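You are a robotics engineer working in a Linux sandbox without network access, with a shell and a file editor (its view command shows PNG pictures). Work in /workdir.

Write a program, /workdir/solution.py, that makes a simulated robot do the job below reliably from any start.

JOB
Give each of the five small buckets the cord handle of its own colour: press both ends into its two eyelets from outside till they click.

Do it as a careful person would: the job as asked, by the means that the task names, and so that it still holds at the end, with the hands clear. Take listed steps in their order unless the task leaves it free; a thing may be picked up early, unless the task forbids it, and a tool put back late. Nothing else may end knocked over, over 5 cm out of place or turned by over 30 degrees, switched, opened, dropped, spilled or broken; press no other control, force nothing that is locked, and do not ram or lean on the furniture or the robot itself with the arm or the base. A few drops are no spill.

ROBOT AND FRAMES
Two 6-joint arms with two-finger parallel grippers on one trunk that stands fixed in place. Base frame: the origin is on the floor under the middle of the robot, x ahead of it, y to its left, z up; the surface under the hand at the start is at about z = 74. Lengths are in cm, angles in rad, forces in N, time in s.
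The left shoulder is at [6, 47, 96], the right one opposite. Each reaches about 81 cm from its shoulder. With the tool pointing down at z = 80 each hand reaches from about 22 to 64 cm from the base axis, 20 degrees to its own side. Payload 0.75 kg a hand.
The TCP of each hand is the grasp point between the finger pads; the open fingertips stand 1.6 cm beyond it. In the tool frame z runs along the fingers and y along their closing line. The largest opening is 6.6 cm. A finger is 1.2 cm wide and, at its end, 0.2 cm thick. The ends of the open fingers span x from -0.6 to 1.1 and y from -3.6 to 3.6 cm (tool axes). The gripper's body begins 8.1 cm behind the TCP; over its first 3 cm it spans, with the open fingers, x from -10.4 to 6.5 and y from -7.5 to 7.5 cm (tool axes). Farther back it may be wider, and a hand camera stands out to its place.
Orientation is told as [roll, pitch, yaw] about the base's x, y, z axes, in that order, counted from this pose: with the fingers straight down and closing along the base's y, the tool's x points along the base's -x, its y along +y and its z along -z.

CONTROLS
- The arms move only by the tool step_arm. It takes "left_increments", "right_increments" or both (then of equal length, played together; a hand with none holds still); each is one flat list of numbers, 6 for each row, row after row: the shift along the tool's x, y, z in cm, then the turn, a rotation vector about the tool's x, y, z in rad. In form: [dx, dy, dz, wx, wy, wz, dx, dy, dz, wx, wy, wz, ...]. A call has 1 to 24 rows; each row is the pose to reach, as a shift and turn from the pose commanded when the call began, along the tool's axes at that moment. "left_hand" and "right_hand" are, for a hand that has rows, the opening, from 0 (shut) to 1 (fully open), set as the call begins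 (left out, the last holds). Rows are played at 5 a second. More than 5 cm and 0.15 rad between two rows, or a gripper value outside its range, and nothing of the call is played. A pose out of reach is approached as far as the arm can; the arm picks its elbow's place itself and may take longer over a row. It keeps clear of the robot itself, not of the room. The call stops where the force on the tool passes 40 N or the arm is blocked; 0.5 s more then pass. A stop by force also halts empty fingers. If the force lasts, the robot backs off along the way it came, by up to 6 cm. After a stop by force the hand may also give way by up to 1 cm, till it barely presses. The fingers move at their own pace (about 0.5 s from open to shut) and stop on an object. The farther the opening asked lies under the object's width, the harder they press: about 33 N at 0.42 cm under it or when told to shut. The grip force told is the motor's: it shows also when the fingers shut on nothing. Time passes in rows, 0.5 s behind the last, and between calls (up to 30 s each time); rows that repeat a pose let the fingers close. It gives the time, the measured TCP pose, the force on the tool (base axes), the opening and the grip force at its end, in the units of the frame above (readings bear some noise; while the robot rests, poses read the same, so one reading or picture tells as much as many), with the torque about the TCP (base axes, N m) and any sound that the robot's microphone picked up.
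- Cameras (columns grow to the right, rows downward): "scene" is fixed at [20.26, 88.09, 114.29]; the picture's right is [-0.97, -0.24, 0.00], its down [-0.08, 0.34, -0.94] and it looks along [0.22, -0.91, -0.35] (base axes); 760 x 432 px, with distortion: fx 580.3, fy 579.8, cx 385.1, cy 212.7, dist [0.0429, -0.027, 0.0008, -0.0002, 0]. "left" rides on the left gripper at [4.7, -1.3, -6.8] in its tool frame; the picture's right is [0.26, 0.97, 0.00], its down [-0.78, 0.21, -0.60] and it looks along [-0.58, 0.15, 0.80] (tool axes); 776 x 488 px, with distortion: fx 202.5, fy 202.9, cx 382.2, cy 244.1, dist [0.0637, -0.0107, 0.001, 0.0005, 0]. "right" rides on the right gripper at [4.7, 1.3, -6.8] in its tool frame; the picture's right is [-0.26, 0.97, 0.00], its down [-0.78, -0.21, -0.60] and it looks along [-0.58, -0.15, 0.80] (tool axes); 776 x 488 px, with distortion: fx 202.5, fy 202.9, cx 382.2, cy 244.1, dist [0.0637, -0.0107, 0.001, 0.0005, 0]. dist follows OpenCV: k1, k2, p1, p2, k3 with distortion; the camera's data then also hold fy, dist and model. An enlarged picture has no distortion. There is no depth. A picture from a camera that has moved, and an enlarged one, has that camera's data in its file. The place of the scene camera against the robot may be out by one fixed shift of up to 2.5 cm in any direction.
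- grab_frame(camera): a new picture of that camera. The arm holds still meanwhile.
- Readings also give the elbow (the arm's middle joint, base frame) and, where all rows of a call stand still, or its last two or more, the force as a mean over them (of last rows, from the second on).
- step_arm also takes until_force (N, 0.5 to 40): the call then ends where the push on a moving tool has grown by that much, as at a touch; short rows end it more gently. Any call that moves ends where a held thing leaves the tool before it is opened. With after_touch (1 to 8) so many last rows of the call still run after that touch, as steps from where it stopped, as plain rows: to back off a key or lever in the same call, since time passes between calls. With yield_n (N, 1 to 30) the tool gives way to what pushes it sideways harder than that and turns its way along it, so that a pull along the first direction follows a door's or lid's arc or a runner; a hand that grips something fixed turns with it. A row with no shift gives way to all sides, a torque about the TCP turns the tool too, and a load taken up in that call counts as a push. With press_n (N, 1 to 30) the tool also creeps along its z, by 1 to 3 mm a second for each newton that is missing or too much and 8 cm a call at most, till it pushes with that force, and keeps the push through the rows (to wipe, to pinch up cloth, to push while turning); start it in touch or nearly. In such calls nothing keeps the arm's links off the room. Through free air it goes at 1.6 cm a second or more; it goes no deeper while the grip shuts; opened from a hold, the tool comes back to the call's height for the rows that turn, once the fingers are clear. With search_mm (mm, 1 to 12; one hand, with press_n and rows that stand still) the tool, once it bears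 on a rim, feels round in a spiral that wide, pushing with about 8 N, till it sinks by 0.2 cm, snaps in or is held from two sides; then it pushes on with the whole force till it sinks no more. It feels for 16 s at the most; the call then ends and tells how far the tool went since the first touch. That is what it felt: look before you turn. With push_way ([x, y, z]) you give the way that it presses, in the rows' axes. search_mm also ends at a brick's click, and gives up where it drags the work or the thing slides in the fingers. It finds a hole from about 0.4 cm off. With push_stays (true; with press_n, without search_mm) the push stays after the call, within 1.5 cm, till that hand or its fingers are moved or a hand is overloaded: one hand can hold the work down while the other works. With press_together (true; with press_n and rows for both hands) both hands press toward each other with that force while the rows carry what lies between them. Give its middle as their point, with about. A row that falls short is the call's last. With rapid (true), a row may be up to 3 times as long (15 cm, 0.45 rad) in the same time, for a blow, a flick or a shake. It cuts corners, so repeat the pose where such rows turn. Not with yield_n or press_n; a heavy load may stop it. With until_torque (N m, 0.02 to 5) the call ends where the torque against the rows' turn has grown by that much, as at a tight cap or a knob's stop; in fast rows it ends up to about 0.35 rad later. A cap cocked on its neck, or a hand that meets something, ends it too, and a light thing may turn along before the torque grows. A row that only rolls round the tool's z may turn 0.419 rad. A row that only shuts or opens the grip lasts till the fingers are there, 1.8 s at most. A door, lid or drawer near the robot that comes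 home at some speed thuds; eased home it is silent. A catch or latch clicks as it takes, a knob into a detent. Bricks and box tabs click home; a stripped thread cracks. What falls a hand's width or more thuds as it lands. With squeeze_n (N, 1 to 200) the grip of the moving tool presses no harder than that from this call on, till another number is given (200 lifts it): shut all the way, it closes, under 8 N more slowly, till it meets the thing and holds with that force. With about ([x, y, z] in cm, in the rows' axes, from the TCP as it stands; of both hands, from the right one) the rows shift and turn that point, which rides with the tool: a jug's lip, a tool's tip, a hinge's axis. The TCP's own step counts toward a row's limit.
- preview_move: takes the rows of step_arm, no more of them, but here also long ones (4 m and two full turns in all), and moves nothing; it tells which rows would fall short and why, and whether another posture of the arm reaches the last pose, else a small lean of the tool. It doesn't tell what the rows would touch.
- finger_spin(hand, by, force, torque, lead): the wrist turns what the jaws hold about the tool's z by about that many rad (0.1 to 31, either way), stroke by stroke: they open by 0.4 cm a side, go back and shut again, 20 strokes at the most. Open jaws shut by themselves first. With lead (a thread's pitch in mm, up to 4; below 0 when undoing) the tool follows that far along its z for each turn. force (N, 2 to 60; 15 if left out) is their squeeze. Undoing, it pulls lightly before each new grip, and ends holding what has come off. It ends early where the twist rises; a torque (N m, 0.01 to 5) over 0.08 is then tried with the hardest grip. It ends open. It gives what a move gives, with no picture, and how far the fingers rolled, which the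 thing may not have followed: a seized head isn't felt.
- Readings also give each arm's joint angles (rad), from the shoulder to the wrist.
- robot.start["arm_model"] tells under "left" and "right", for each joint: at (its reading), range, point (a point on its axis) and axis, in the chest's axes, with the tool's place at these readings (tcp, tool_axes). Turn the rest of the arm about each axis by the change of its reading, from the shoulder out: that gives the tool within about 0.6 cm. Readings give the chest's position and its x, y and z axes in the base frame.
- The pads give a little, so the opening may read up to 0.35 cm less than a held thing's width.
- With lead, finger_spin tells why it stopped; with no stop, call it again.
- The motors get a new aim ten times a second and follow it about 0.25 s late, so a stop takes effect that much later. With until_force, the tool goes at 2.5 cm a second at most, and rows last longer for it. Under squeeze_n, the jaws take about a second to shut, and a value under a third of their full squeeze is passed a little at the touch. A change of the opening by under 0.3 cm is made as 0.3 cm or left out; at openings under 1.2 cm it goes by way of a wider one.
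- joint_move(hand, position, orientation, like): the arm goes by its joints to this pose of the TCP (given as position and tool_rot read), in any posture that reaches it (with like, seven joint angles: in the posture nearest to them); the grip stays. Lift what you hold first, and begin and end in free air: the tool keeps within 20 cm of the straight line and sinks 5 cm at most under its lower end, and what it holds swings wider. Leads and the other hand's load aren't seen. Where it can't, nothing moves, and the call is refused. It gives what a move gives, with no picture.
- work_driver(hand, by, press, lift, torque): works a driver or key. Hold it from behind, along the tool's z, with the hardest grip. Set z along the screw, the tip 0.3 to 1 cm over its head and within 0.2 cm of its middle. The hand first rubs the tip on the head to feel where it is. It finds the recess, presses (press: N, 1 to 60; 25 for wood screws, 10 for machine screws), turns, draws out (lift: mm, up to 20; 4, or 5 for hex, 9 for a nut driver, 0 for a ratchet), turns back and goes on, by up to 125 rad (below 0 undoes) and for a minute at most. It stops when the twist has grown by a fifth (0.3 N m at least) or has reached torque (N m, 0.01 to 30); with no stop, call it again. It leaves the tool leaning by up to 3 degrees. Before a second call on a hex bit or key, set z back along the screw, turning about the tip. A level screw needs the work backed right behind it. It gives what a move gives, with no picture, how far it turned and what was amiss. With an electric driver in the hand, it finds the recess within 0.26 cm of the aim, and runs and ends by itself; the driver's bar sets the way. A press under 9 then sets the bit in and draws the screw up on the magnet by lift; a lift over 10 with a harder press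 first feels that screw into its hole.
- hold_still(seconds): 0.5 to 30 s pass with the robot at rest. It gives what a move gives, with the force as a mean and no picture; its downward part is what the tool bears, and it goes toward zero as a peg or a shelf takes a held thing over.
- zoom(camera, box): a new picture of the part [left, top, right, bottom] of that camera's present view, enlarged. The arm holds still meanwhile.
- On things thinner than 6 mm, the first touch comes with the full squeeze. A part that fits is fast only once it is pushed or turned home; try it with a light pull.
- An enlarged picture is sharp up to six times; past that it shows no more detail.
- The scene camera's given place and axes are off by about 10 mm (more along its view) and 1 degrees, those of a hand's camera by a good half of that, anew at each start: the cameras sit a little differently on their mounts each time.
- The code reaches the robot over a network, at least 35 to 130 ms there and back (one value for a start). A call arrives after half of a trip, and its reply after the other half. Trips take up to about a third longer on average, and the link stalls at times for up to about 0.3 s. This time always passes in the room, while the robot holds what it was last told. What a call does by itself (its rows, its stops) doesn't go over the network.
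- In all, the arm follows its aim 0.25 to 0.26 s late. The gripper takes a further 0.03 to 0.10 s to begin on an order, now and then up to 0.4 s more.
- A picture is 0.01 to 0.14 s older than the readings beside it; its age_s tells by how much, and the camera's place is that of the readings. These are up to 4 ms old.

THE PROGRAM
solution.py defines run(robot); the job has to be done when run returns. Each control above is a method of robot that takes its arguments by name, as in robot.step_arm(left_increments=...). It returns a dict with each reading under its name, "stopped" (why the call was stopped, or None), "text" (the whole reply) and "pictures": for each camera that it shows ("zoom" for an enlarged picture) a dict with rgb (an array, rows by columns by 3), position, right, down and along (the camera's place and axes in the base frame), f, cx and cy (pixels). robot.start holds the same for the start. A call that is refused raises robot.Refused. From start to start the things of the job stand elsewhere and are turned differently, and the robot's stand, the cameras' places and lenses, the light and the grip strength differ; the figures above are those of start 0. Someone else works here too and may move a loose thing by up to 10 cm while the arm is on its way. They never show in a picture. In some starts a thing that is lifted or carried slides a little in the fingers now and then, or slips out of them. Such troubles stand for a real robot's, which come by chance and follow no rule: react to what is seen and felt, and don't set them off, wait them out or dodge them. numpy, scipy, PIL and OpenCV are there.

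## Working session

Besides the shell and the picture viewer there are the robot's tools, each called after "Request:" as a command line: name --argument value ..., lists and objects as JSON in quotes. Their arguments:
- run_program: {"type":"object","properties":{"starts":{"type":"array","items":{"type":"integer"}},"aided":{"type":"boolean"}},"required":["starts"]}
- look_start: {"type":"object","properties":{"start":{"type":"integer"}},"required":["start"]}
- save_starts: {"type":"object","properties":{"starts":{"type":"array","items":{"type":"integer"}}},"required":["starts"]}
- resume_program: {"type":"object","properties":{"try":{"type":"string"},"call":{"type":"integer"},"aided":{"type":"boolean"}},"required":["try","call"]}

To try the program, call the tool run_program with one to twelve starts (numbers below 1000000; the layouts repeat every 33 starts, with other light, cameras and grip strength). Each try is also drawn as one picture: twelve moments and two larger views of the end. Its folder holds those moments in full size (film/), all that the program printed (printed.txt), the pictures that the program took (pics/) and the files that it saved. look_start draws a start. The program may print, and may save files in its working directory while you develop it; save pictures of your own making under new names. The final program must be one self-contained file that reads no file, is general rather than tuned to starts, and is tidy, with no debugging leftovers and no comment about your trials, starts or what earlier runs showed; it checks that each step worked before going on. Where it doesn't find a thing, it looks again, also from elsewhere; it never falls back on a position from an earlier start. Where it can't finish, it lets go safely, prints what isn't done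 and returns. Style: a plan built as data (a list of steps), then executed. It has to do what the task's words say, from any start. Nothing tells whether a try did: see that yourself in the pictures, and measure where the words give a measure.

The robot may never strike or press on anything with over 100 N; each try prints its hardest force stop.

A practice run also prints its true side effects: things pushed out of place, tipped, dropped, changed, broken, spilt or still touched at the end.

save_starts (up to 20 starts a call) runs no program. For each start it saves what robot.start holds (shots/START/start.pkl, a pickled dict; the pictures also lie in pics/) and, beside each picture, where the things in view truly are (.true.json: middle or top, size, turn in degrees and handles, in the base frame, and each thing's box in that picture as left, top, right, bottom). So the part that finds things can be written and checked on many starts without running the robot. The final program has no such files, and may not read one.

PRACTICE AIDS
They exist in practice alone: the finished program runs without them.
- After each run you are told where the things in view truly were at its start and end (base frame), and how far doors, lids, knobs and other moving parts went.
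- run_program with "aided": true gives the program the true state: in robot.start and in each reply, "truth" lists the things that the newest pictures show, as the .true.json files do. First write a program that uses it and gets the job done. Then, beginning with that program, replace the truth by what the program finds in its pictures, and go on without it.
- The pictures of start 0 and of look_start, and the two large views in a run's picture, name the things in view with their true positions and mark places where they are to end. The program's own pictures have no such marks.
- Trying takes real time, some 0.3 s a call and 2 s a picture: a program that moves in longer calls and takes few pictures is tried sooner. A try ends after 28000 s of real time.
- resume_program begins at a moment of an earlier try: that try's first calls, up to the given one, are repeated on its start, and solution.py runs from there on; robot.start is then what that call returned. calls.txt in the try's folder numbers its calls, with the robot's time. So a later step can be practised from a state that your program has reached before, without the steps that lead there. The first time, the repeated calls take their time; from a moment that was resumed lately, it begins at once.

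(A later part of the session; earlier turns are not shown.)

View /workdir/dev/m.jpg

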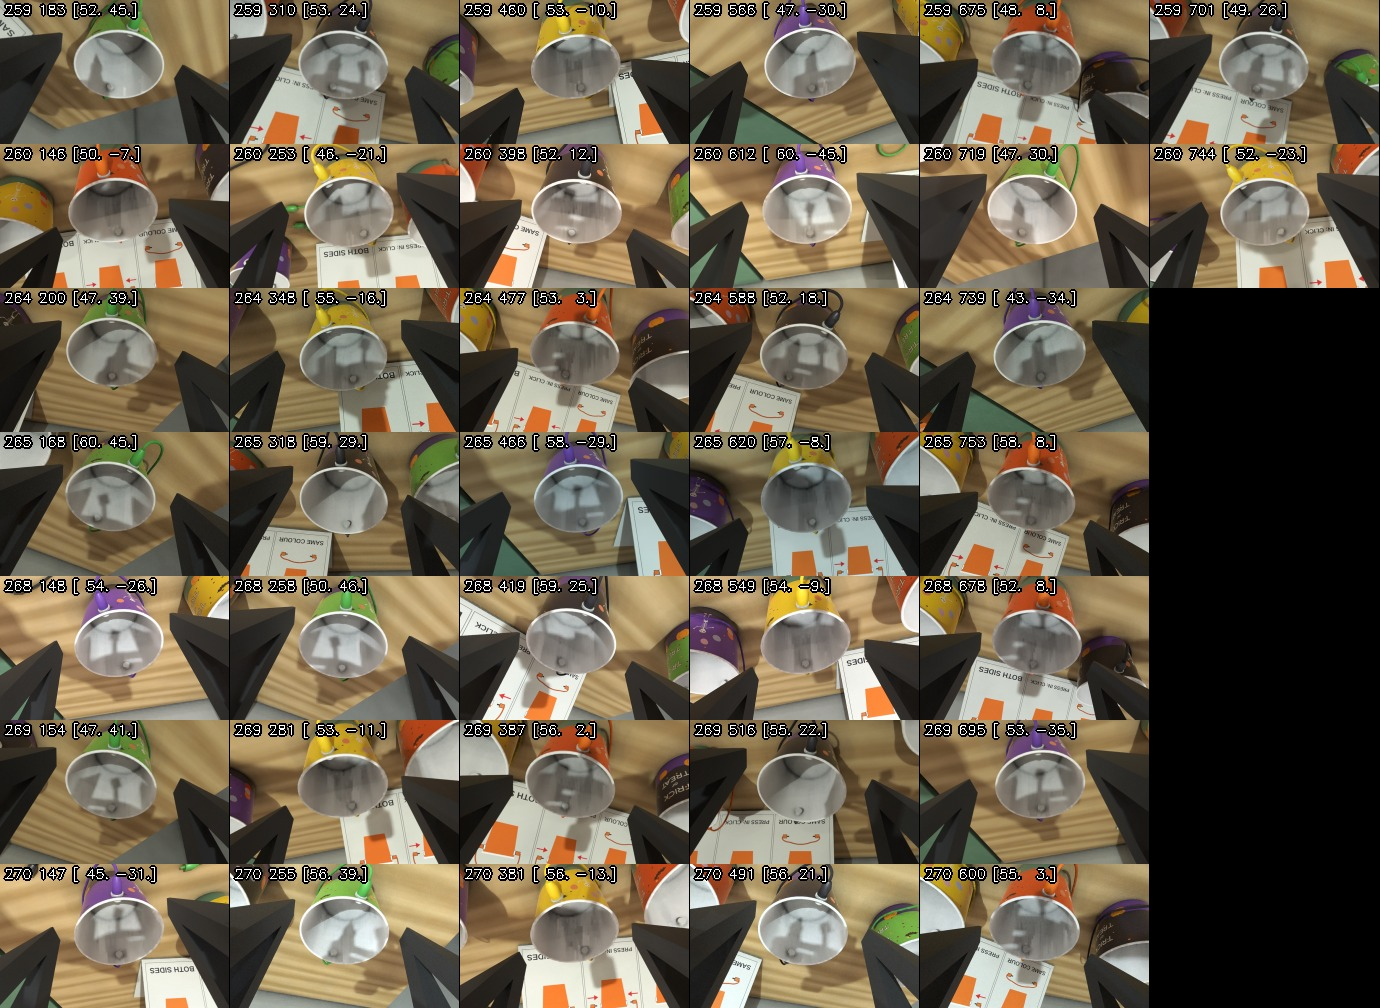

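Request:
run_program --starts '[271,272,273,274,275,276,277,278,279,280,281,282]'

```text
start 271: the program ran to its end; ended at 1216 s after 825 calls; force stops 0; side effects: none; picture: runs/051_start271/film.png
truly, at the start (base frame, cm): cord handle middle [41.9, -3.9, 74.3]; cord end middle [36.6, -10.8, 74.6], turned -20.0 degrees; cord end middle [41.0, -12.6, 74.6], turned 156.0 degrees; cord handle middle [49.9, -34.4, 74.3]; cord end middle [45.9, -42.2, 74.6], turned -9.0 degrees; cord end middle [50.6, -43.1, 74.6], turned 167.0 degrees; cord handle middle [38.6, 15.1, 74.3]; cord end middle [35.4, 23.1, 74.6], turned 8.0 degrees; cord end middle [40.2, 23.6, 74.6], turned -177.0 degrees; cord handle middle [40.3, 25.8, 74.3]; cord end middle [33.9, 31.6, 74.6], turned 34.0 degrees; cord end middle [38.0, 34.2, 74.6], turned -151.0 degrees; cord handle middle [35.3, 3.7, 74.3]; cord end middle [34.4, 12.3, 74.6], turned -7.0 degrees; cord end middle [39.1, 11.5, 74.6], turned 168.0 degrees; small bucket middle [56.1, -11.0, 79.4], turned -90.0 degrees
truly, at the end (base frame, cm): cord handle middle [56.6, 31.8, 79.7]; cord end middle [63.7, 33.8, 83.2], turned 81.0 degrees; cord end middle [50.6, 36.0, 83.2], turned 81.0 degrees; cord handle middle [57.3, 14.9, 79.4]; cord end middle [63.7, 18.1, 83.3], turned -87.0 degrees; cord end middle [50.5, 17.3, 83.3], turned 94.0 degrees; cord handle middle [57.4, -0.1, 80.0]; cord end middle [50.2, 1.9, 83.1], turned -84.0 degrees; cord end middle [63.3, 4.1, 83.6], turned -79.0 degrees; cord handle middle [56.1, -7.8, 79.8]; cord end middle [62.8, -9.6, 83.8], turned 102.0 degrees; cord end middle [49.7, -11.1, 83.1], turned 151.0 degrees; cord handle middle [63.1, -25.9, 79.1];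 cord end middle [56.1, -26.7, 83.2], turned 76.0 degrees; small bucket middle [57.1, 34.9, 79.4], turned -99.0 degrees; small bucket middle [62.6, -28.2, 79.4], turned -104.0 degrees
Setback with the black handle in pick_cord: the black cord's end points the other way
Setback with the black handle in pick_cord: the black cord's end points the other way

start 272: the program ran to its end; ended at 1012 s after 674 calls; force stops 0; side effects: none; picture: runs/051_start272/film.png
truly, at the start (base frame, cm): cord handle middle [39.4, -11.7, 74.3]; cord end middle [34.4, -18.8, 74.6], turned -19.0 degrees; cord end middle [38.9, -20.4, 74.6], turned -153.0 degrees; cord handle middle [31.1, -27.2, 74.2]; cord end middle [32.8, -35.8, 74.6], turned -152.0 degrees; cord end middle [37.1, -33.6, 74.6], turned -152.0 degrees; cord handle middle [42.7, 9.4, 74.3]; cord end middle [39.7, 17.5, 74.6], turned 7.0 degrees; cord end middle [44.5, 17.9, 74.6], turned -178.0 degrees; cord handle middle [37.9, 36.0, 74.3]; cord end middle [34.2, 42.9, 74.6], turned 30.0 degrees; cord end middle [38.4, 45.2, 74.6], turned -155.0 degrees; cord handle middle [40.3, -13.1, 74.3]; cord end middle [39.4, -4.4, 74.6], turned -11.0 degrees; cord end middle [44.3, -5.3, 74.6], turned 169.0 degrees; small bucket middle [56.5, -19.6, 79.4], turned -75.0 degrees
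truly, at the end (base frame, cm): cord handle middle [47.7, 28.7, 80.0]; cord end middle [54.5, 30.9, 83.8], turned 78.0 degrees; cord end middle [41.3, 32.6, 83.1], turned 85.0 degrees; cord handle middle [55.5, 11.7, 79.2]; cord end middle [48.8, 13.9, 83.3], turned 93.0 degrees; cord end middle [62.0, 14.6, 83.3], turned 93.0 degrees; cord handle middle [57.2, 0.8, 79.3]; cord end middle [63.6, -2.4, 83.2], turned -94.0 degrees; cord end middle [50.3, -1.7, 83.2], turned 87.0 degrees; cord handle middle [55.9, -16.9, 79.7]; cord end middle [62.9, -17.7, 83.2], turned -73.0 degrees; cord end middle [50.2, -21.7, 83.2], turned 107.0 degrees; cord handle middle [49.7, -39.8, 79.8]; cord end middle [47.4, -32.7, 83.2], turned -137.0 degrees; cord end middle [56.4, -42.4, 83.2], turned -137.0 degrees; small bucket middle [48.1, 31.7, 79.6], turned -98.0 degrees
Setback with the purple handle in pick_cord: the purple cord's end points the other way

start 273: the program ran to its end; ended at 1088 s after 742 calls; force stops 0; side effects: none; picture: runs/051_start273/film.png
truly, at the start (base frame, cm): cord handle middle [42.5, -4.4, 74.3]; cord end middle [41.1, -12.7, 74.6], turned 179.0 degrees; cord end middle [46.0, -12.5, 74.6], turned 2.0 degrees; cord handle middle [43.6, -21.0, 74.3]; cord end middle [40.1, -28.9, 74.6], turned -8.0 degrees; cord end middle [44.7, -29.6, 74.6], turned 172.0 degrees; cord handle middle [43.5, 4.6, 74.3]; cord end middle [37.9, 10.8, 74.6], turned 31.0 degrees; cord end middle [42.2, 13.5, 74.6], turned 21.0 degrees; cord handle middle [32.0, 34.1, 74.3]; cord end middle [32.8, 42.8, 74.6], turned -21.0 degrees; cord end middle [37.4, 41.0, 74.6], turned 158.0 degrees; cord handle middle [36.9, -6.1, 74.3];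 cord end middle [32.4, 1.3, 74.6], turned 15.0 degrees; cord end middle [37.0, 2.6, 74.6], turned 15.0 degrees; small bucket middle [56.3, 14.9, 79.4], turned -106.0 degrees
truly, at the end (base frame, cm): cord handle middle [56.9, 32.3, 79.2]; cord end middle [49.7, 31.9, 83.2], turned 115.0 degrees; cord end middle [61.7, 37.5, 83.2], turned 115.0 degrees; cord handle middle [56.3, 11.4, 79.3]; cord handle middle [57.6, 0.9, 79.4]; cord end middle [51.3, -2.5, 83.3], turned -82.0 degrees; cord end middle [64.5, -1.4, 83.2], turned 93.0 degrees; cord handle middle [59.2, -17.2, 79.2]; cord handle middle [69.0, -32.3, 79.3]; cord end middle [61.9, -32.5, 83.3], turned 71.0 degrees; small bucket middle [55.7, 34.7, 79.4], turned -65.0 degrees; small bucket middle [58.9, -19.9, 79.4], turned -96.0 degrees
Setback with the green handle in press_ends_in: the green bucket has slid from its place

start 274: the program ran to its end; ended at 1064 s after 745 calls; force stops 0; side effects: none; picture: runs/051_start274/film.png
truly, at the start (base frame, cm): cord handle middle [33.2, -12.1, 74.2]; cord end middle [35.0, -20.5, 74.7], turned 35.0 degrees; cord end middle [39.6, -18.4, 74.6], turned 26.0 degrees; cord handle middle [38.6, -18.7, 74.7]; cord end middle [32.0, -16.7, 74.6], turned -49.0 degrees; cord end middle [40.2, -27.5, 74.6], turned 13.0 degrees; cord handle middle [50.8, 8.0, 74.2]; cord end middle [52.2, 14.7, 74.6], turned 2.0 degrees; cord end middle [57.0, 14.9, 74.6], turned 152.0 degrees; cord handle middle [35.8, 28.3, 74.3]; cord end middle [34.4, 36.9, 74.6], turned -5.0 degrees; cord end middle [39.2, 36.3, 74.6], turned 170.0 degrees; cord handle middle [36.5, -3.5, 74.3]; cord end middle [33.5, 4.6, 74.6], turned 8.0 degrees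; cord end middle [38.3, 5.0, 74.6], turned -179.0 degrees; small bucket middle [55.6, -11.7, 79.4], turned -89.0 degrees
truly, at the end (base frame, cm): cord handle middle [49.5, 41.7, 79.2]; cord end middle [55.9, 44.7, 83.2], turned -43.0 degrees; cord end middle [46.7, 35.1, 83.2], turned -43.0 degrees; cord handle middle [58.6, 21.1, 79.5]; cord end middle [52.4, 24.7, 83.3], turned -96.0 degrees; cord end middle [65.6, 23.3, 83.2], turned -97.0 degrees; cord handle middle [57.6, -0.2, 80.2]; cord end middle [50.2, 2.2, 83.2], turned -84.0 degrees; cord end middle [63.4, 3.9, 83.2], turned -83.0 degrees; cord handle middle [56.7, -9.0, 79.3]; cord end middle [63.0, -12.6, 83.2], turned -96.0 degrees; cord end middle [49.8, -11.2, 83.2], turned 84.0 degrees; cord handle middle [59.5, -26.7, 79.4]; cord end middle [66.3, -28.9, 83.3], turned 91.0 degrees; cord end middle [53.0, -29.3, 83.3], turned 92.0 degrees; small bucket middle [51.3, 39.9, 79.4], turned -43.0 degrees

start 275: the program ran to its end; ended at 1218 s after 782 calls; force stops 0; side effects: none; picture: runs/051_start275/film.png
truly, at the start (base frame, cm): cord handle middle [32.9, -24.8, 74.3]; cord end middle [26.5, -30.7, 74.6], turned 149.0 degrees; cord end middle [30.8, -33.2, 74.6], turned 148.0 degrees; cord handle middle [28.2, -37.7, 74.3]; cord end middle [29.1, -46.4, 74.6], turned 21.0 degrees; cord end middle [33.4, -44.7, 74.6], turned -159.0 degrees; cord handle middle [25.1, 5.0, 74.3]; cord end middle [27.6, 13.4, 74.6], turned -30.0 degrees; cord end middle [31.7, 10.8, 74.6], turned 145.0 degrees; cord handle middle [37.3, 15.3, 74.3]; cord end middle [33.3, 23.0, 74.6], turned 13.0 degrees; cord end middle [38.0, 24.0, 74.6], turned -171.0 degrees;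 cord handle middle [31.2, -8.0, 74.3]; cord end middle [24.7, -2.2, 74.6], turned 35.0 degrees; cord end middle [28.7, 0.4, 74.6], turned -150.0 degrees; small bucket middle [49.3, 10.2, 79.4], turned -124.0 degrees
truly, at the end (base frame, cm): cord handle middle [47.7, 7.5, 79.6]; cord end middle [54.7, 5.7, 83.2], turned 50.0 degrees; cord end middle [44.5, 14.3, 83.2], turned 50.0 degrees; cord handle middle [47.1, -4.5, 79.1]; cord end middle [40.3, -6.7, 83.2], turned 88.0 degrees; cord end middle [53.6, -7.2, 83.2], turned -93.0 degrees; cord handle middle [51.1, -25.2, 79.3]; cord end middle [44.4, -22.5, 83.2], turned -88.0 degrees; cord end middle [57.7, -22.1, 83.2], turned -89.0 degrees; cord handle middle [46.7, -46.2, 79.7]; cord end middle [42.2, -40.3, 83.2], turned -118.0 degrees; cord end middle [54.0, -46.5, 83.2], turned -118.0 degrees; small bucket middle [48.1, -43.4, 79.4], turned -118.0 degrees; small bucket middle [53.4, 28.9, 79.4], turned -85.0 degrees; small bucket middle [51.0, -22.3, 79.4], turned -88.0 degrees; small bucket middle [49.6, 10.0, 79.4], turned -130.0 degrees

start 276: the program ran to its end; ended at 983 s after 670 calls; force stops 0; side effects: none; picture: runs/051_start276/film.png
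truly, at the start (base frame, cm): cord handle middle [40.0, -14.6, 74.3]; cord end middle [35.7, -22.1, 74.6], turned -12.0 degrees; cord end middle [40.4, -23.3, 74.6], turned 164.0 degrees; cord handle middle [37.5, -39.6, 74.3]; cord end middle [37.4, -48.3, 74.6], turned 17.0 degrees; cord end middle [42.0, -47.1, 74.6], turned -167.0 degrees; cord handle middle [36.5, 3.5, 74.3]; cord end middle [32.1, 10.0, 74.6], turned 32.0 degrees; cord end middle [36.2, 12.6, 74.6], turned -148.0 degrees; cord handle middle [27.8, 27.4, 74.3]; cord end middle [25.1, 35.7, 74.6], turned 5.0 degrees; cord end middle [29.9, 35.9, 74.6], turned -180.0 degrees; cord handle middle [24.0, -10.9, 74.3]; cord end middle [21.7, -2.4, 74.6], turned 1.0 degrees; cord end middle [26.5, -2.5, 74.6], turned 177.0 degrees; small bucket middle [46.5, -2.0, 79.4], turned -86.0 degrees
truly, at the end (base frame, cm): cord handle middle [43.5, 28.1, 79.3]; cord end middle [48.6, 33.3, 83.3], turned 112.0 degrees; cord end middle [36.4, 28.1, 83.3], turned 113.0 degrees; cord handle middle [52.6, 16.2, 79.5]; cord end middle [59.0, 12.6, 83.3], turned 37.0 degrees; cord end middle [51.1, 23.3, 83.3], turned 37.0 degrees; cord handle middle [46.8, 1.0, 79.5]; cord end middle [40.2, -1.7, 83.2], turned 88.0 degrees; cord end middle [53.5, -2.2, 83.2], turned 88.0 degrees; cord handle middle [54.6, -14.5, 79.4]; cord end middle [61.6, -16.8, 83.2], turned 100.0 degrees; cord end middle [48.3, -18.0, 83.3], turned 95.0 degrees; cord handle middle [45.9, -32.3, 79.4]; cord end middle [39.9, -35.9, 83.3], turned 101.0 degrees; cord end middle [53.0, -33.6, 83.3], turned -80.0 degrees; small bucket middle [42.5, 30.7, 79.4], turned -67.0 degrees

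start 277: the program ran to its end; ended at 1140 s after 804 calls; force stops 0; side effects: none; picture: runs/051_start277/film.png
truly, at the start (base frame, cm): cord handle middle [37.5, -10.6, 74.4]; cord end middle [31.0, -13.0, 74.6], turned 175.0 degrees; cord end middle [36.2, -12.7, 74.7], turned -163.0 degrees; cord handle middle [33.9, -26.0, 74.3]; cord end middle [33.3, -34.7, 74.6], turned 14.0 degrees; cord end middle [38.0, -33.7, 74.6], turned -170.0 degrees; cord handle middle [39.2, 9.3, 74.3]; cord end middle [36.3, 17.5, 74.6], turned 6.0 degrees; cord end middle [41.1, 17.8, 74.6], turned -179.0 degrees; cord handle middle [34.4, 43.1, 74.3]; cord end middle [35.8, 51.7, 74.6], turned -23.0 degrees; cord end middle [40.1, 49.7, 74.6], turned 153.0 degrees; cord handle middle [38.9, -9.0, 74.3]; cord end middle [32.7, -3.6, 74.6], turned -154.0 degrees; cord end middle [35.9, -0.5, 74.6], turned 35.0 degrees; small bucket middle [50.2, 20.1, 79.4], turned -90.0 degrees
truly, at the end (base frame, cm): cord handle middle [49.1, 41.8, 81.5]; cord end middle [46.0, 35.5, 83.2], turned -47.0 degrees; cord end middle [55.8, 44.5, 83.2], turned 130.0 degrees; cord handle middle [52.5, 19.5, 79.1]; cord end middle [46.1, 22.4, 83.2], turned 86.0 degrees; cord end middle [59.3, 21.4, 83.2], turned -93.0 degrees; cord handle middle [50.7, 5.9, 79.3]; cord end middle [57.7, 4.1, 83.2], turned 99.0 degrees; cord end middle [44.5, 2.1, 83.2], turned 99.0 degrees; cord handle middle [52.7, -9.3, 79.3]; cord end middle [59.6, -11.9, 83.2], turned 93.0 degrees; cord end middle [46.3, -12.6, 83.2], turned 93.0 degrees; cord handle middle [59.2, -31.6, 79.6]; cord end middle [53.7, -36.2, 83.2], turned -71.0 degrees; cord end middle [66.2, -31.8,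 83.2], turned -71.0 degrees; small bucket middle [50.9, 40.0, 79.4], turned -48.0 degrees

start 278: the program ran to its end; ended at 937 s after 618 calls; force stops 0; side effects: none; picture: runs/051_start278/film.png
truly, at the start (base frame, cm): cord handle middle [43.3, -11.8, 74.3]; cord end middle [40.0, -19.8, 74.6], turned -6.0 degrees; cord end middle [44.8, -20.3, 74.6], turned -6.0 degrees; cord handle middle [33.7, -19.3, 74.3]; cord end middle [35.1, -27.9, 74.6], turned 27.0 degrees; cord end middle [39.5, -25.8, 74.6], turned -157.0 degrees; cord handle middle [38.4, 10.9, 74.3]; cord end middle [40.1, 16.4, 74.6], turned 12.0 degrees; cord end middle [44.9, 17.3, 74.6], turned 141.0 degrees; cord handle middle [31.1, 38.0, 74.3]; cord end middle [27.7, 46.1, 74.6], turned 9.0 degrees; cord end middle [32.5, 46.6, 74.6], turned -176.0 degrees; cord handle middle [43.1, 0.0, 74.3]; cord end middle [37.9, 7.0, 74.6], turned -165.0 degrees; cord end middle [42.6, 8.7, 74.6], turned -160.0 degrees; small bucket middle [54.0, -12.7, 79.4], turned -94.0 degrees
truly, at the end (base frame, cm): cord handle middle [50.3, 35.7, 79.2]; cord end middle [57.4, 37.2, 83.2], turned 80.0 degrees; cord end middle [44.4, 39.7, 83.2], turned 79.0 degrees; cord handle middle [55.3, 18.3, 79.3]; cord end middle [49.1, 22.0, 83.2], turned 82.0 degrees; cord handle middle [53.9, -1.4, 83.3]; cord end middle [47.5, 0.8, 83.2], turned 96.0 degrees; cord handle middle [54.8, -9.9, 79.4]; cord end middle [60.7, -14.0, 83.2], turned -168.0 degrees; cord end middle [47.7, -11.4, 83.3], turned 79.0 degrees; cord handle middle [49.7, -35.3, 79.2]; cord end middle [46.1, -29.0, 83.2], turned -126.0 degrees; cord end middle [56.6, -37.2, 83.2], turned -128.0 degrees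; small bucket middle [50.9, 38.5, 79.4], turned -101.0 degrees; small bucket middle [51.3, -33.1, 79.4], turned -128.0 degrees; small bucket middle [55.7, 21.1, 79.4], turned -98.0 degrees

start 279: the program ran to its end; ended at 1116 s after 767 calls; force stops 0; side effects: none; picture: runs/051_start279/film.png
truly, at the start (base frame, cm): cord handle middle [42.6, 0.4, 74.3]; cord end middle [36.7, -5.9, 74.6], turned -27.0 degrees; cord end middle [40.8, -8.1, 74.6], turned 152.0 degrees; cord handle middle [38.5, -37.7, 74.3]; cord end middle [38.1, -46.4, 74.6], turned 16.0 degrees; cord end middle [42.8, -45.3, 74.6], turned -169.0 degrees; cord handle middle [36.0, 14.2, 74.3]; cord end middle [38.8, 22.5, 74.6], turned -32.0 degrees; cord end middle [42.8, 19.7, 74.6], turned 143.0 degrees; cord handle middle [33.5, 43.3, 74.3]; cord end middle [37.0, 51.3, 74.6], turned -38.0 degrees; cord end middle [40.7, 48.2, 74.6], turned 138.0 degrees; cord handle middle [35.5, -4.1, 74.5]; cord end middle [37.1, -1.0, 74.6], turned 19.0 degrees; cord end middle [41.4, 1.0, 74.6], turned -160.0 degrees; small bucket middle [54.5, 22.1, 79.4], turned -103.0 degrees
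truly, at the end (base frame, cm): cord handle middle [50.1, 41.1, 79.3]; cord end middle [57.2, 39.8, 83.2], turned -79.0 degrees; cord end middle [44.1, 37.2, 83.2], turned -79.0 degrees; cord handle middle [54.4, 19.2, 79.7]; cord end middle [61.6, 20.5, 83.2], turned 75.0 degrees; cord end middle [48.8, 24.0, 83.2], turned 75.0 degrees; cord handle middle [51.9, 8.0, 79.7]; cord end middle [58.6, 5.2, 83.2], turned 93.0 degrees; cord end middle [45.3, 4.6, 83.2], turned 92.0 degrees; cord handle middle [58.9, -10.2, 83.3]; cord end middle [65.6, -12.9, 83.2], turned 94.0 degrees; cord end middle [52.4, -13.8, 83.2], turned 96.0 degrees; cord handle middle [51.2, -33.7, 80.8]; cord end middle [57.9, -32.4, 83.2], turned -105.0 degrees; small bucket middle [50.7, 38.5, 79.4], turned -79.0 degrees; small bucket middle [51.4, -30.7, 79.4], turned -105.0 degrees

start 280: the program ran to its end; ended at 1072 s after 732 calls; force stops 0; side effects: none; picture: runs/051_start280/film.png
truly, at the start (base frame, cm): cord handle middle [29.3, -10.8, 74.3]; cord end middle [26.8, -19.2, 74.6], turned 2.0 degrees; cord end middle [31.6, -19.2, 74.6], turned 177.0 degrees; cord handle middle [26.2, -29.1, 74.2]; cord end middle [28.1, -37.6, 74.6], turned -151.0 degrees; cord end middle [32.3, -35.3, 74.6], turned -151.0 degrees; cord handle middle [33.9, 12.2, 74.3]; cord end middle [32.1, 20.7, 74.6], turned -2.0 degrees; cord end middle [36.9, 20.4, 74.6], turned 174.0 degrees; cord handle middle [34.2, 34.9, 74.3]; cord end middle [29.1, 42.0, 74.6], turned 22.0 degrees; cord end middle [33.6, 43.6, 74.6], turned -162.0 degrees; cord handle middle [40.1, -7.8, 74.3]; cord end middle [34.7, -0.9, 74.6], turned 25.0 degrees; cord end middle [39.1,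 0.9, 74.6], turned -160.0 degrees; small bucket middle [50.0, -12.3, 79.4], turned -90.0 degrees
truly, at the end (base frame, cm): cord handle middle [64.7, 36.8, 79.4]; cord end middle [57.5, 37.5, 83.2], turned 107.0 degrees; cord end middle [70.2, 41.4, 83.2], turned 107.0 degrees; cord handle middle [53.3, 17.0, 79.4]; cord end middle [60.4, 18.9, 83.2], turned 81.0 degrees; cord end middle [47.3, 20.9, 83.2], turned 81.0 degrees; cord handle middle [52.0, 6.0, 79.3]; cord end middle [58.6, 3.2, 83.2], turned 91.0 degrees; cord end middle [45.4, 3.0, 83.2], turned 91.0 degrees; cord handle middle [50.2, -9.7, 79.2]; cord end middle [43.8, -12.6, 83.3], turned 94.0 degrees; cord end middle [57.0, -11.5, 83.3], turned -87.0 degrees; cord handle middle [44.7, -35.0, 79.2]; cord end middle [51.1, -37.8, 83.2], turned -136.0 degrees; cord end middle [41.8, -28.3, 83.2], turned -136.0 degrees; small bucket middle [46.5, -33.1, 79.4], turned -136.0 degrees
Setback with the green handle in press_ends_in: an eyelet of the green bucket was not found

start 281: the program ran to its end; ended at 1122 s after 781 calls; force stops 0; side effects: none; picture: runs/051_start281/film.png
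truly, at the start (base frame, cm): cord handle middle [39.5, -10.1, 74.3]; cord end middle [33.9, -16.8, 74.6], turned -21.0 degrees; cord end middle [38.3, -18.7, 74.6], turned 155.0 degrees; cord handle middle [35.8, -34.7, 74.3]; cord end middle [35.9, -43.4, 74.6], turned 18.0 degrees; cord end middle [40.5, -42.0, 74.6], turned -166.0 degrees; cord handle middle [42.5, 9.9, 74.3]; cord end middle [39.6, 16.9, 74.6], turned 27.0 degrees; cord end middle [43.9, 19.1, 74.6], turned -158.0 degrees; cord handle middle [35.5, 35.2, 74.3]; cord end middle [29.2, 41.3, 74.6], turned 32.0 degrees; cord end middle [33.4, 43.7, 74.6], turned -152.0 degrees; cord handle middle [25.7, 7.9, 74.1]; cord end middle [28.6, 16.1, 74.6], turned -36.0 degrees; cord end middle [32.5, 13.3, 74.6], turned -36.0 degrees; small bucket middle [51.5, 3.0, 79.4], turned -86.0 degrees
truly, at the end (base frame, cm): cord handle middle [45.2, 41.3, 79.3]; cord end middle [40.1, 36.1, 83.2], turned 114.0 degrees; cord end middle [52.4, 41.1, 83.2], turned -68.0 degrees; cord handle middle [57.4, 20.3, 79.3]; cord end middle [50.2, 20.8, 83.2], turned 109.0 degrees; cord handle middle [50.8, 6.4, 80.1]; cord end middle [58.1, 4.9, 83.2], turned 104.0 degrees; cord end middle [45.3, 1.5, 83.2], turned 105.0 degrees; cord handle middle [55.7, -10.6, 79.1]; cord end middle [62.9, -11.0, 83.2], turned 112.0 degrees; cord end middle [50.4, -15.5, 83.2], turned 108.0 degrees; cord handle middle [45.2, -31.4, 79.2]; cord end middle [52.2, -30.5, 83.1], turned -104.0 degrees; cord end middle [39.3, -27.6, 83.6], turned -108.0 degrees; small bucket middle [46.2, 38.6, 79.4], turned -68.0 degrees; small bucket middle [45.6, -28.9, 79.5], turned -103.0 degrees

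start 282: the program ran to its end; ended at 1454 s after 1060 calls; force stops 0; side effects: none; picture: runs/051_start282/film.png
truly, at the start (base frame, cm): cord handle middle [39.6, 4.3, 74.3]; cord end middle [34.3, -2.4, 74.6], turned 158.0 degrees; cord end middle [38.9, -4.5, 74.6], turned 151.0 degrees; cord handle middle [36.5, -26.2, 74.3]; cord end middle [33.3, -34.3, 74.6], turned -3.0 degrees; cord end middle [38.1, -34.8, 74.6], turned 173.0 degrees; cord handle middle [36.2, 17.6, 74.3]; cord end middle [37.4, 26.2, 74.6], turned 156.0 degrees; cord end middle [41.8, 24.3, 74.6], turned 156.0 degrees; cord handle middle [38.5, 40.8, 74.3]; cord end middle [34.7, 48.7, 74.6], turned 12.0 degrees; cord end middle [39.5, 49.5, 74.6], turned -173.0 degrees; cord handle middle [35.5, 9.2, 74.4]; cord end middle [34.5, 17.9, 74.6], turned -9.0 degrees; cord end middle [39.4, 16.9, 74.6], turned 167.0 degrees; small bucket middle [56.7, -8.6, 79.4], turned -69.0 degrees
truly, at the end (base frame, cm): cord handle middle [57.0, 43.3, 79.3]; cord end middle [50.6, 46.4, 83.2], turned 86.0 degrees; cord end middle [63.9, 45.6, 83.2], turned 87.0 degrees; cord handle middle [59.3, 26.2, 79.3]; cord end middle [66.0, 28.8, 83.2], turned 87.0 degrees; cord end middle [52.7, 29.2, 83.2], turned 88.0 degrees; cord handle middle [56.7, 5.1, 79.7]; cord end middle [50.3, 8.6, 83.2], turned -94.0 degrees; cord end middle [63.5, 7.8, 83.2], turned -94.0 degrees; cord handle middle [56.6, -5.1, 79.3]; cord end middle [50.8, -9.6, 83.2], turned 105.0 degrees; cord handle middle [49.4, -30.9, 79.2]; cord end middle [56.6, -31.2, 83.2], turned -114.0 degrees; cord end middle [44.4, -25.9, 83.2], turned -113.0 degrees; small bucket middle [50.5, -28.6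, 79.4], turned -113.0 degrees; small bucket middle [57.3, 46.0, 79.4], turned -93.0 degrees
Setback with the yellow handle in press_ends_in: the yellow cord's pins keep missing the holes
Setback with the purple handle in press_ends_in: the purple bucket has slid from its place
```

```bash
cd /workdir/dev && OMP_NUM_THREADS=1 python3 pic3.py 270 051_start271 051_start273 051_start275 051_start278 051_start279 051_start282 && cp m.jpg m1.jpg && OMP_NUM_THREADS=1 python3 pic3.py 270 051_start272 051_start274 051_start276 051_start277 051_start280 051_start281
```

```text
(no output)
```

View /workdir/dev/m1.jpg

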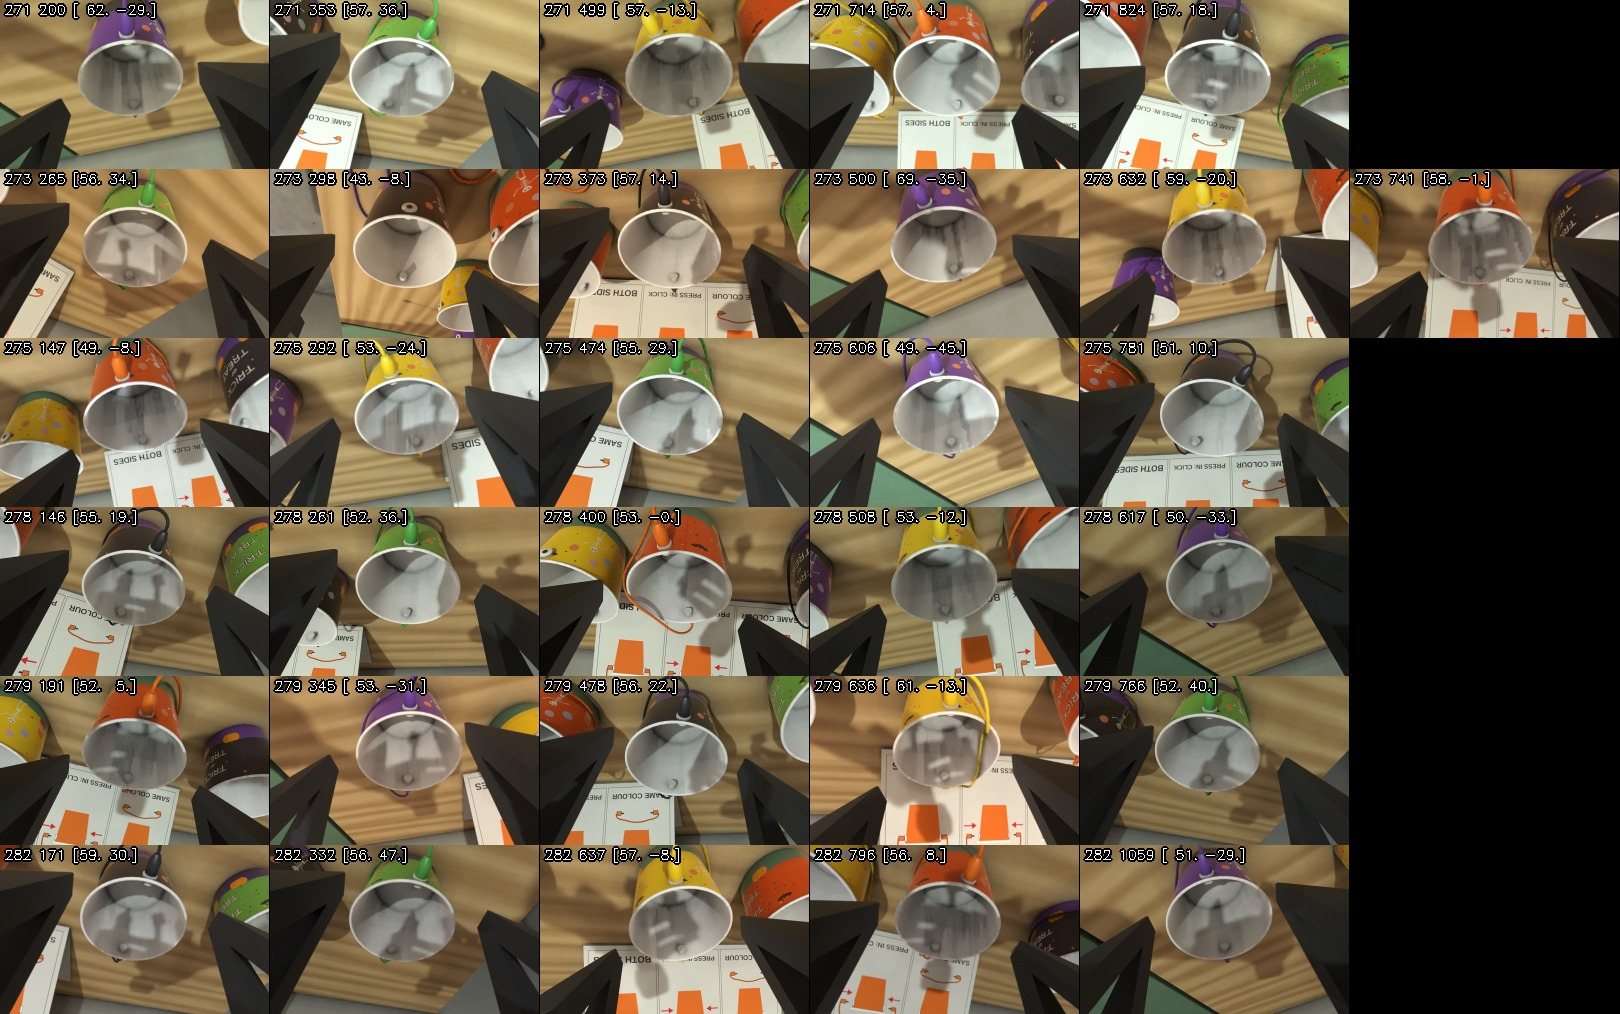

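View /workdir/dev/m.jpg

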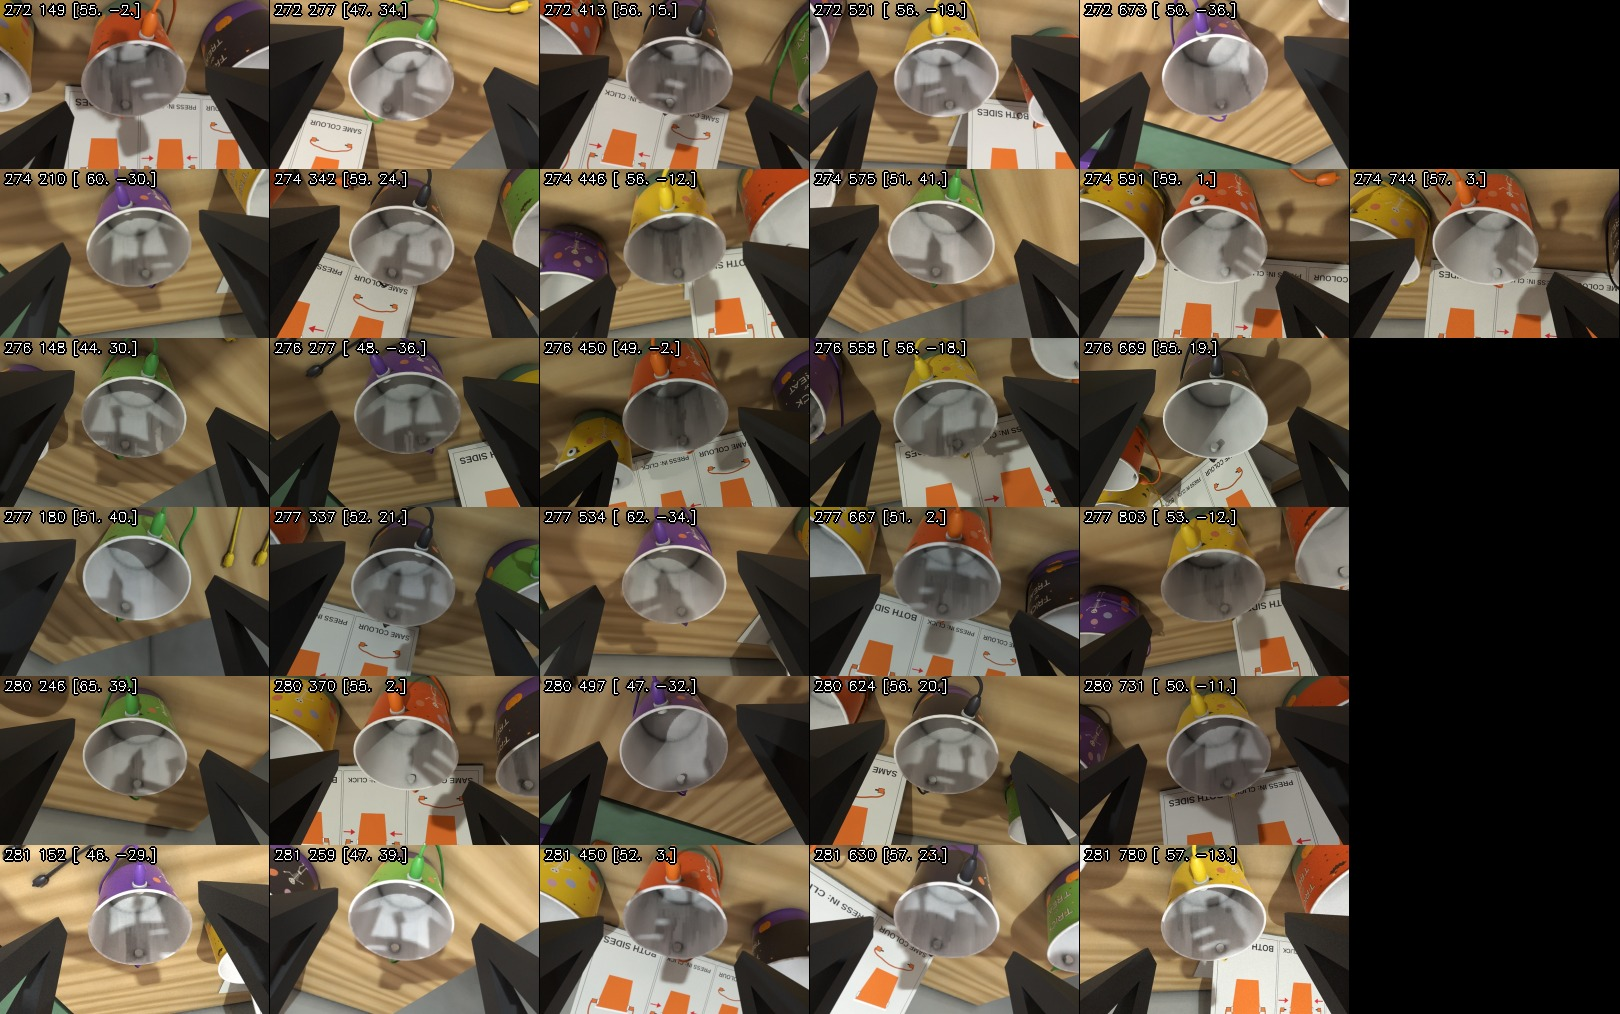

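```bash
cd /workdir && cmp solution.py dev/final_v3.py && cmp solution.py runs/051_start282/solution.py && echo same && ls runs | tail -3
```

```text
same
051_start280
051_start281
051_start282
```

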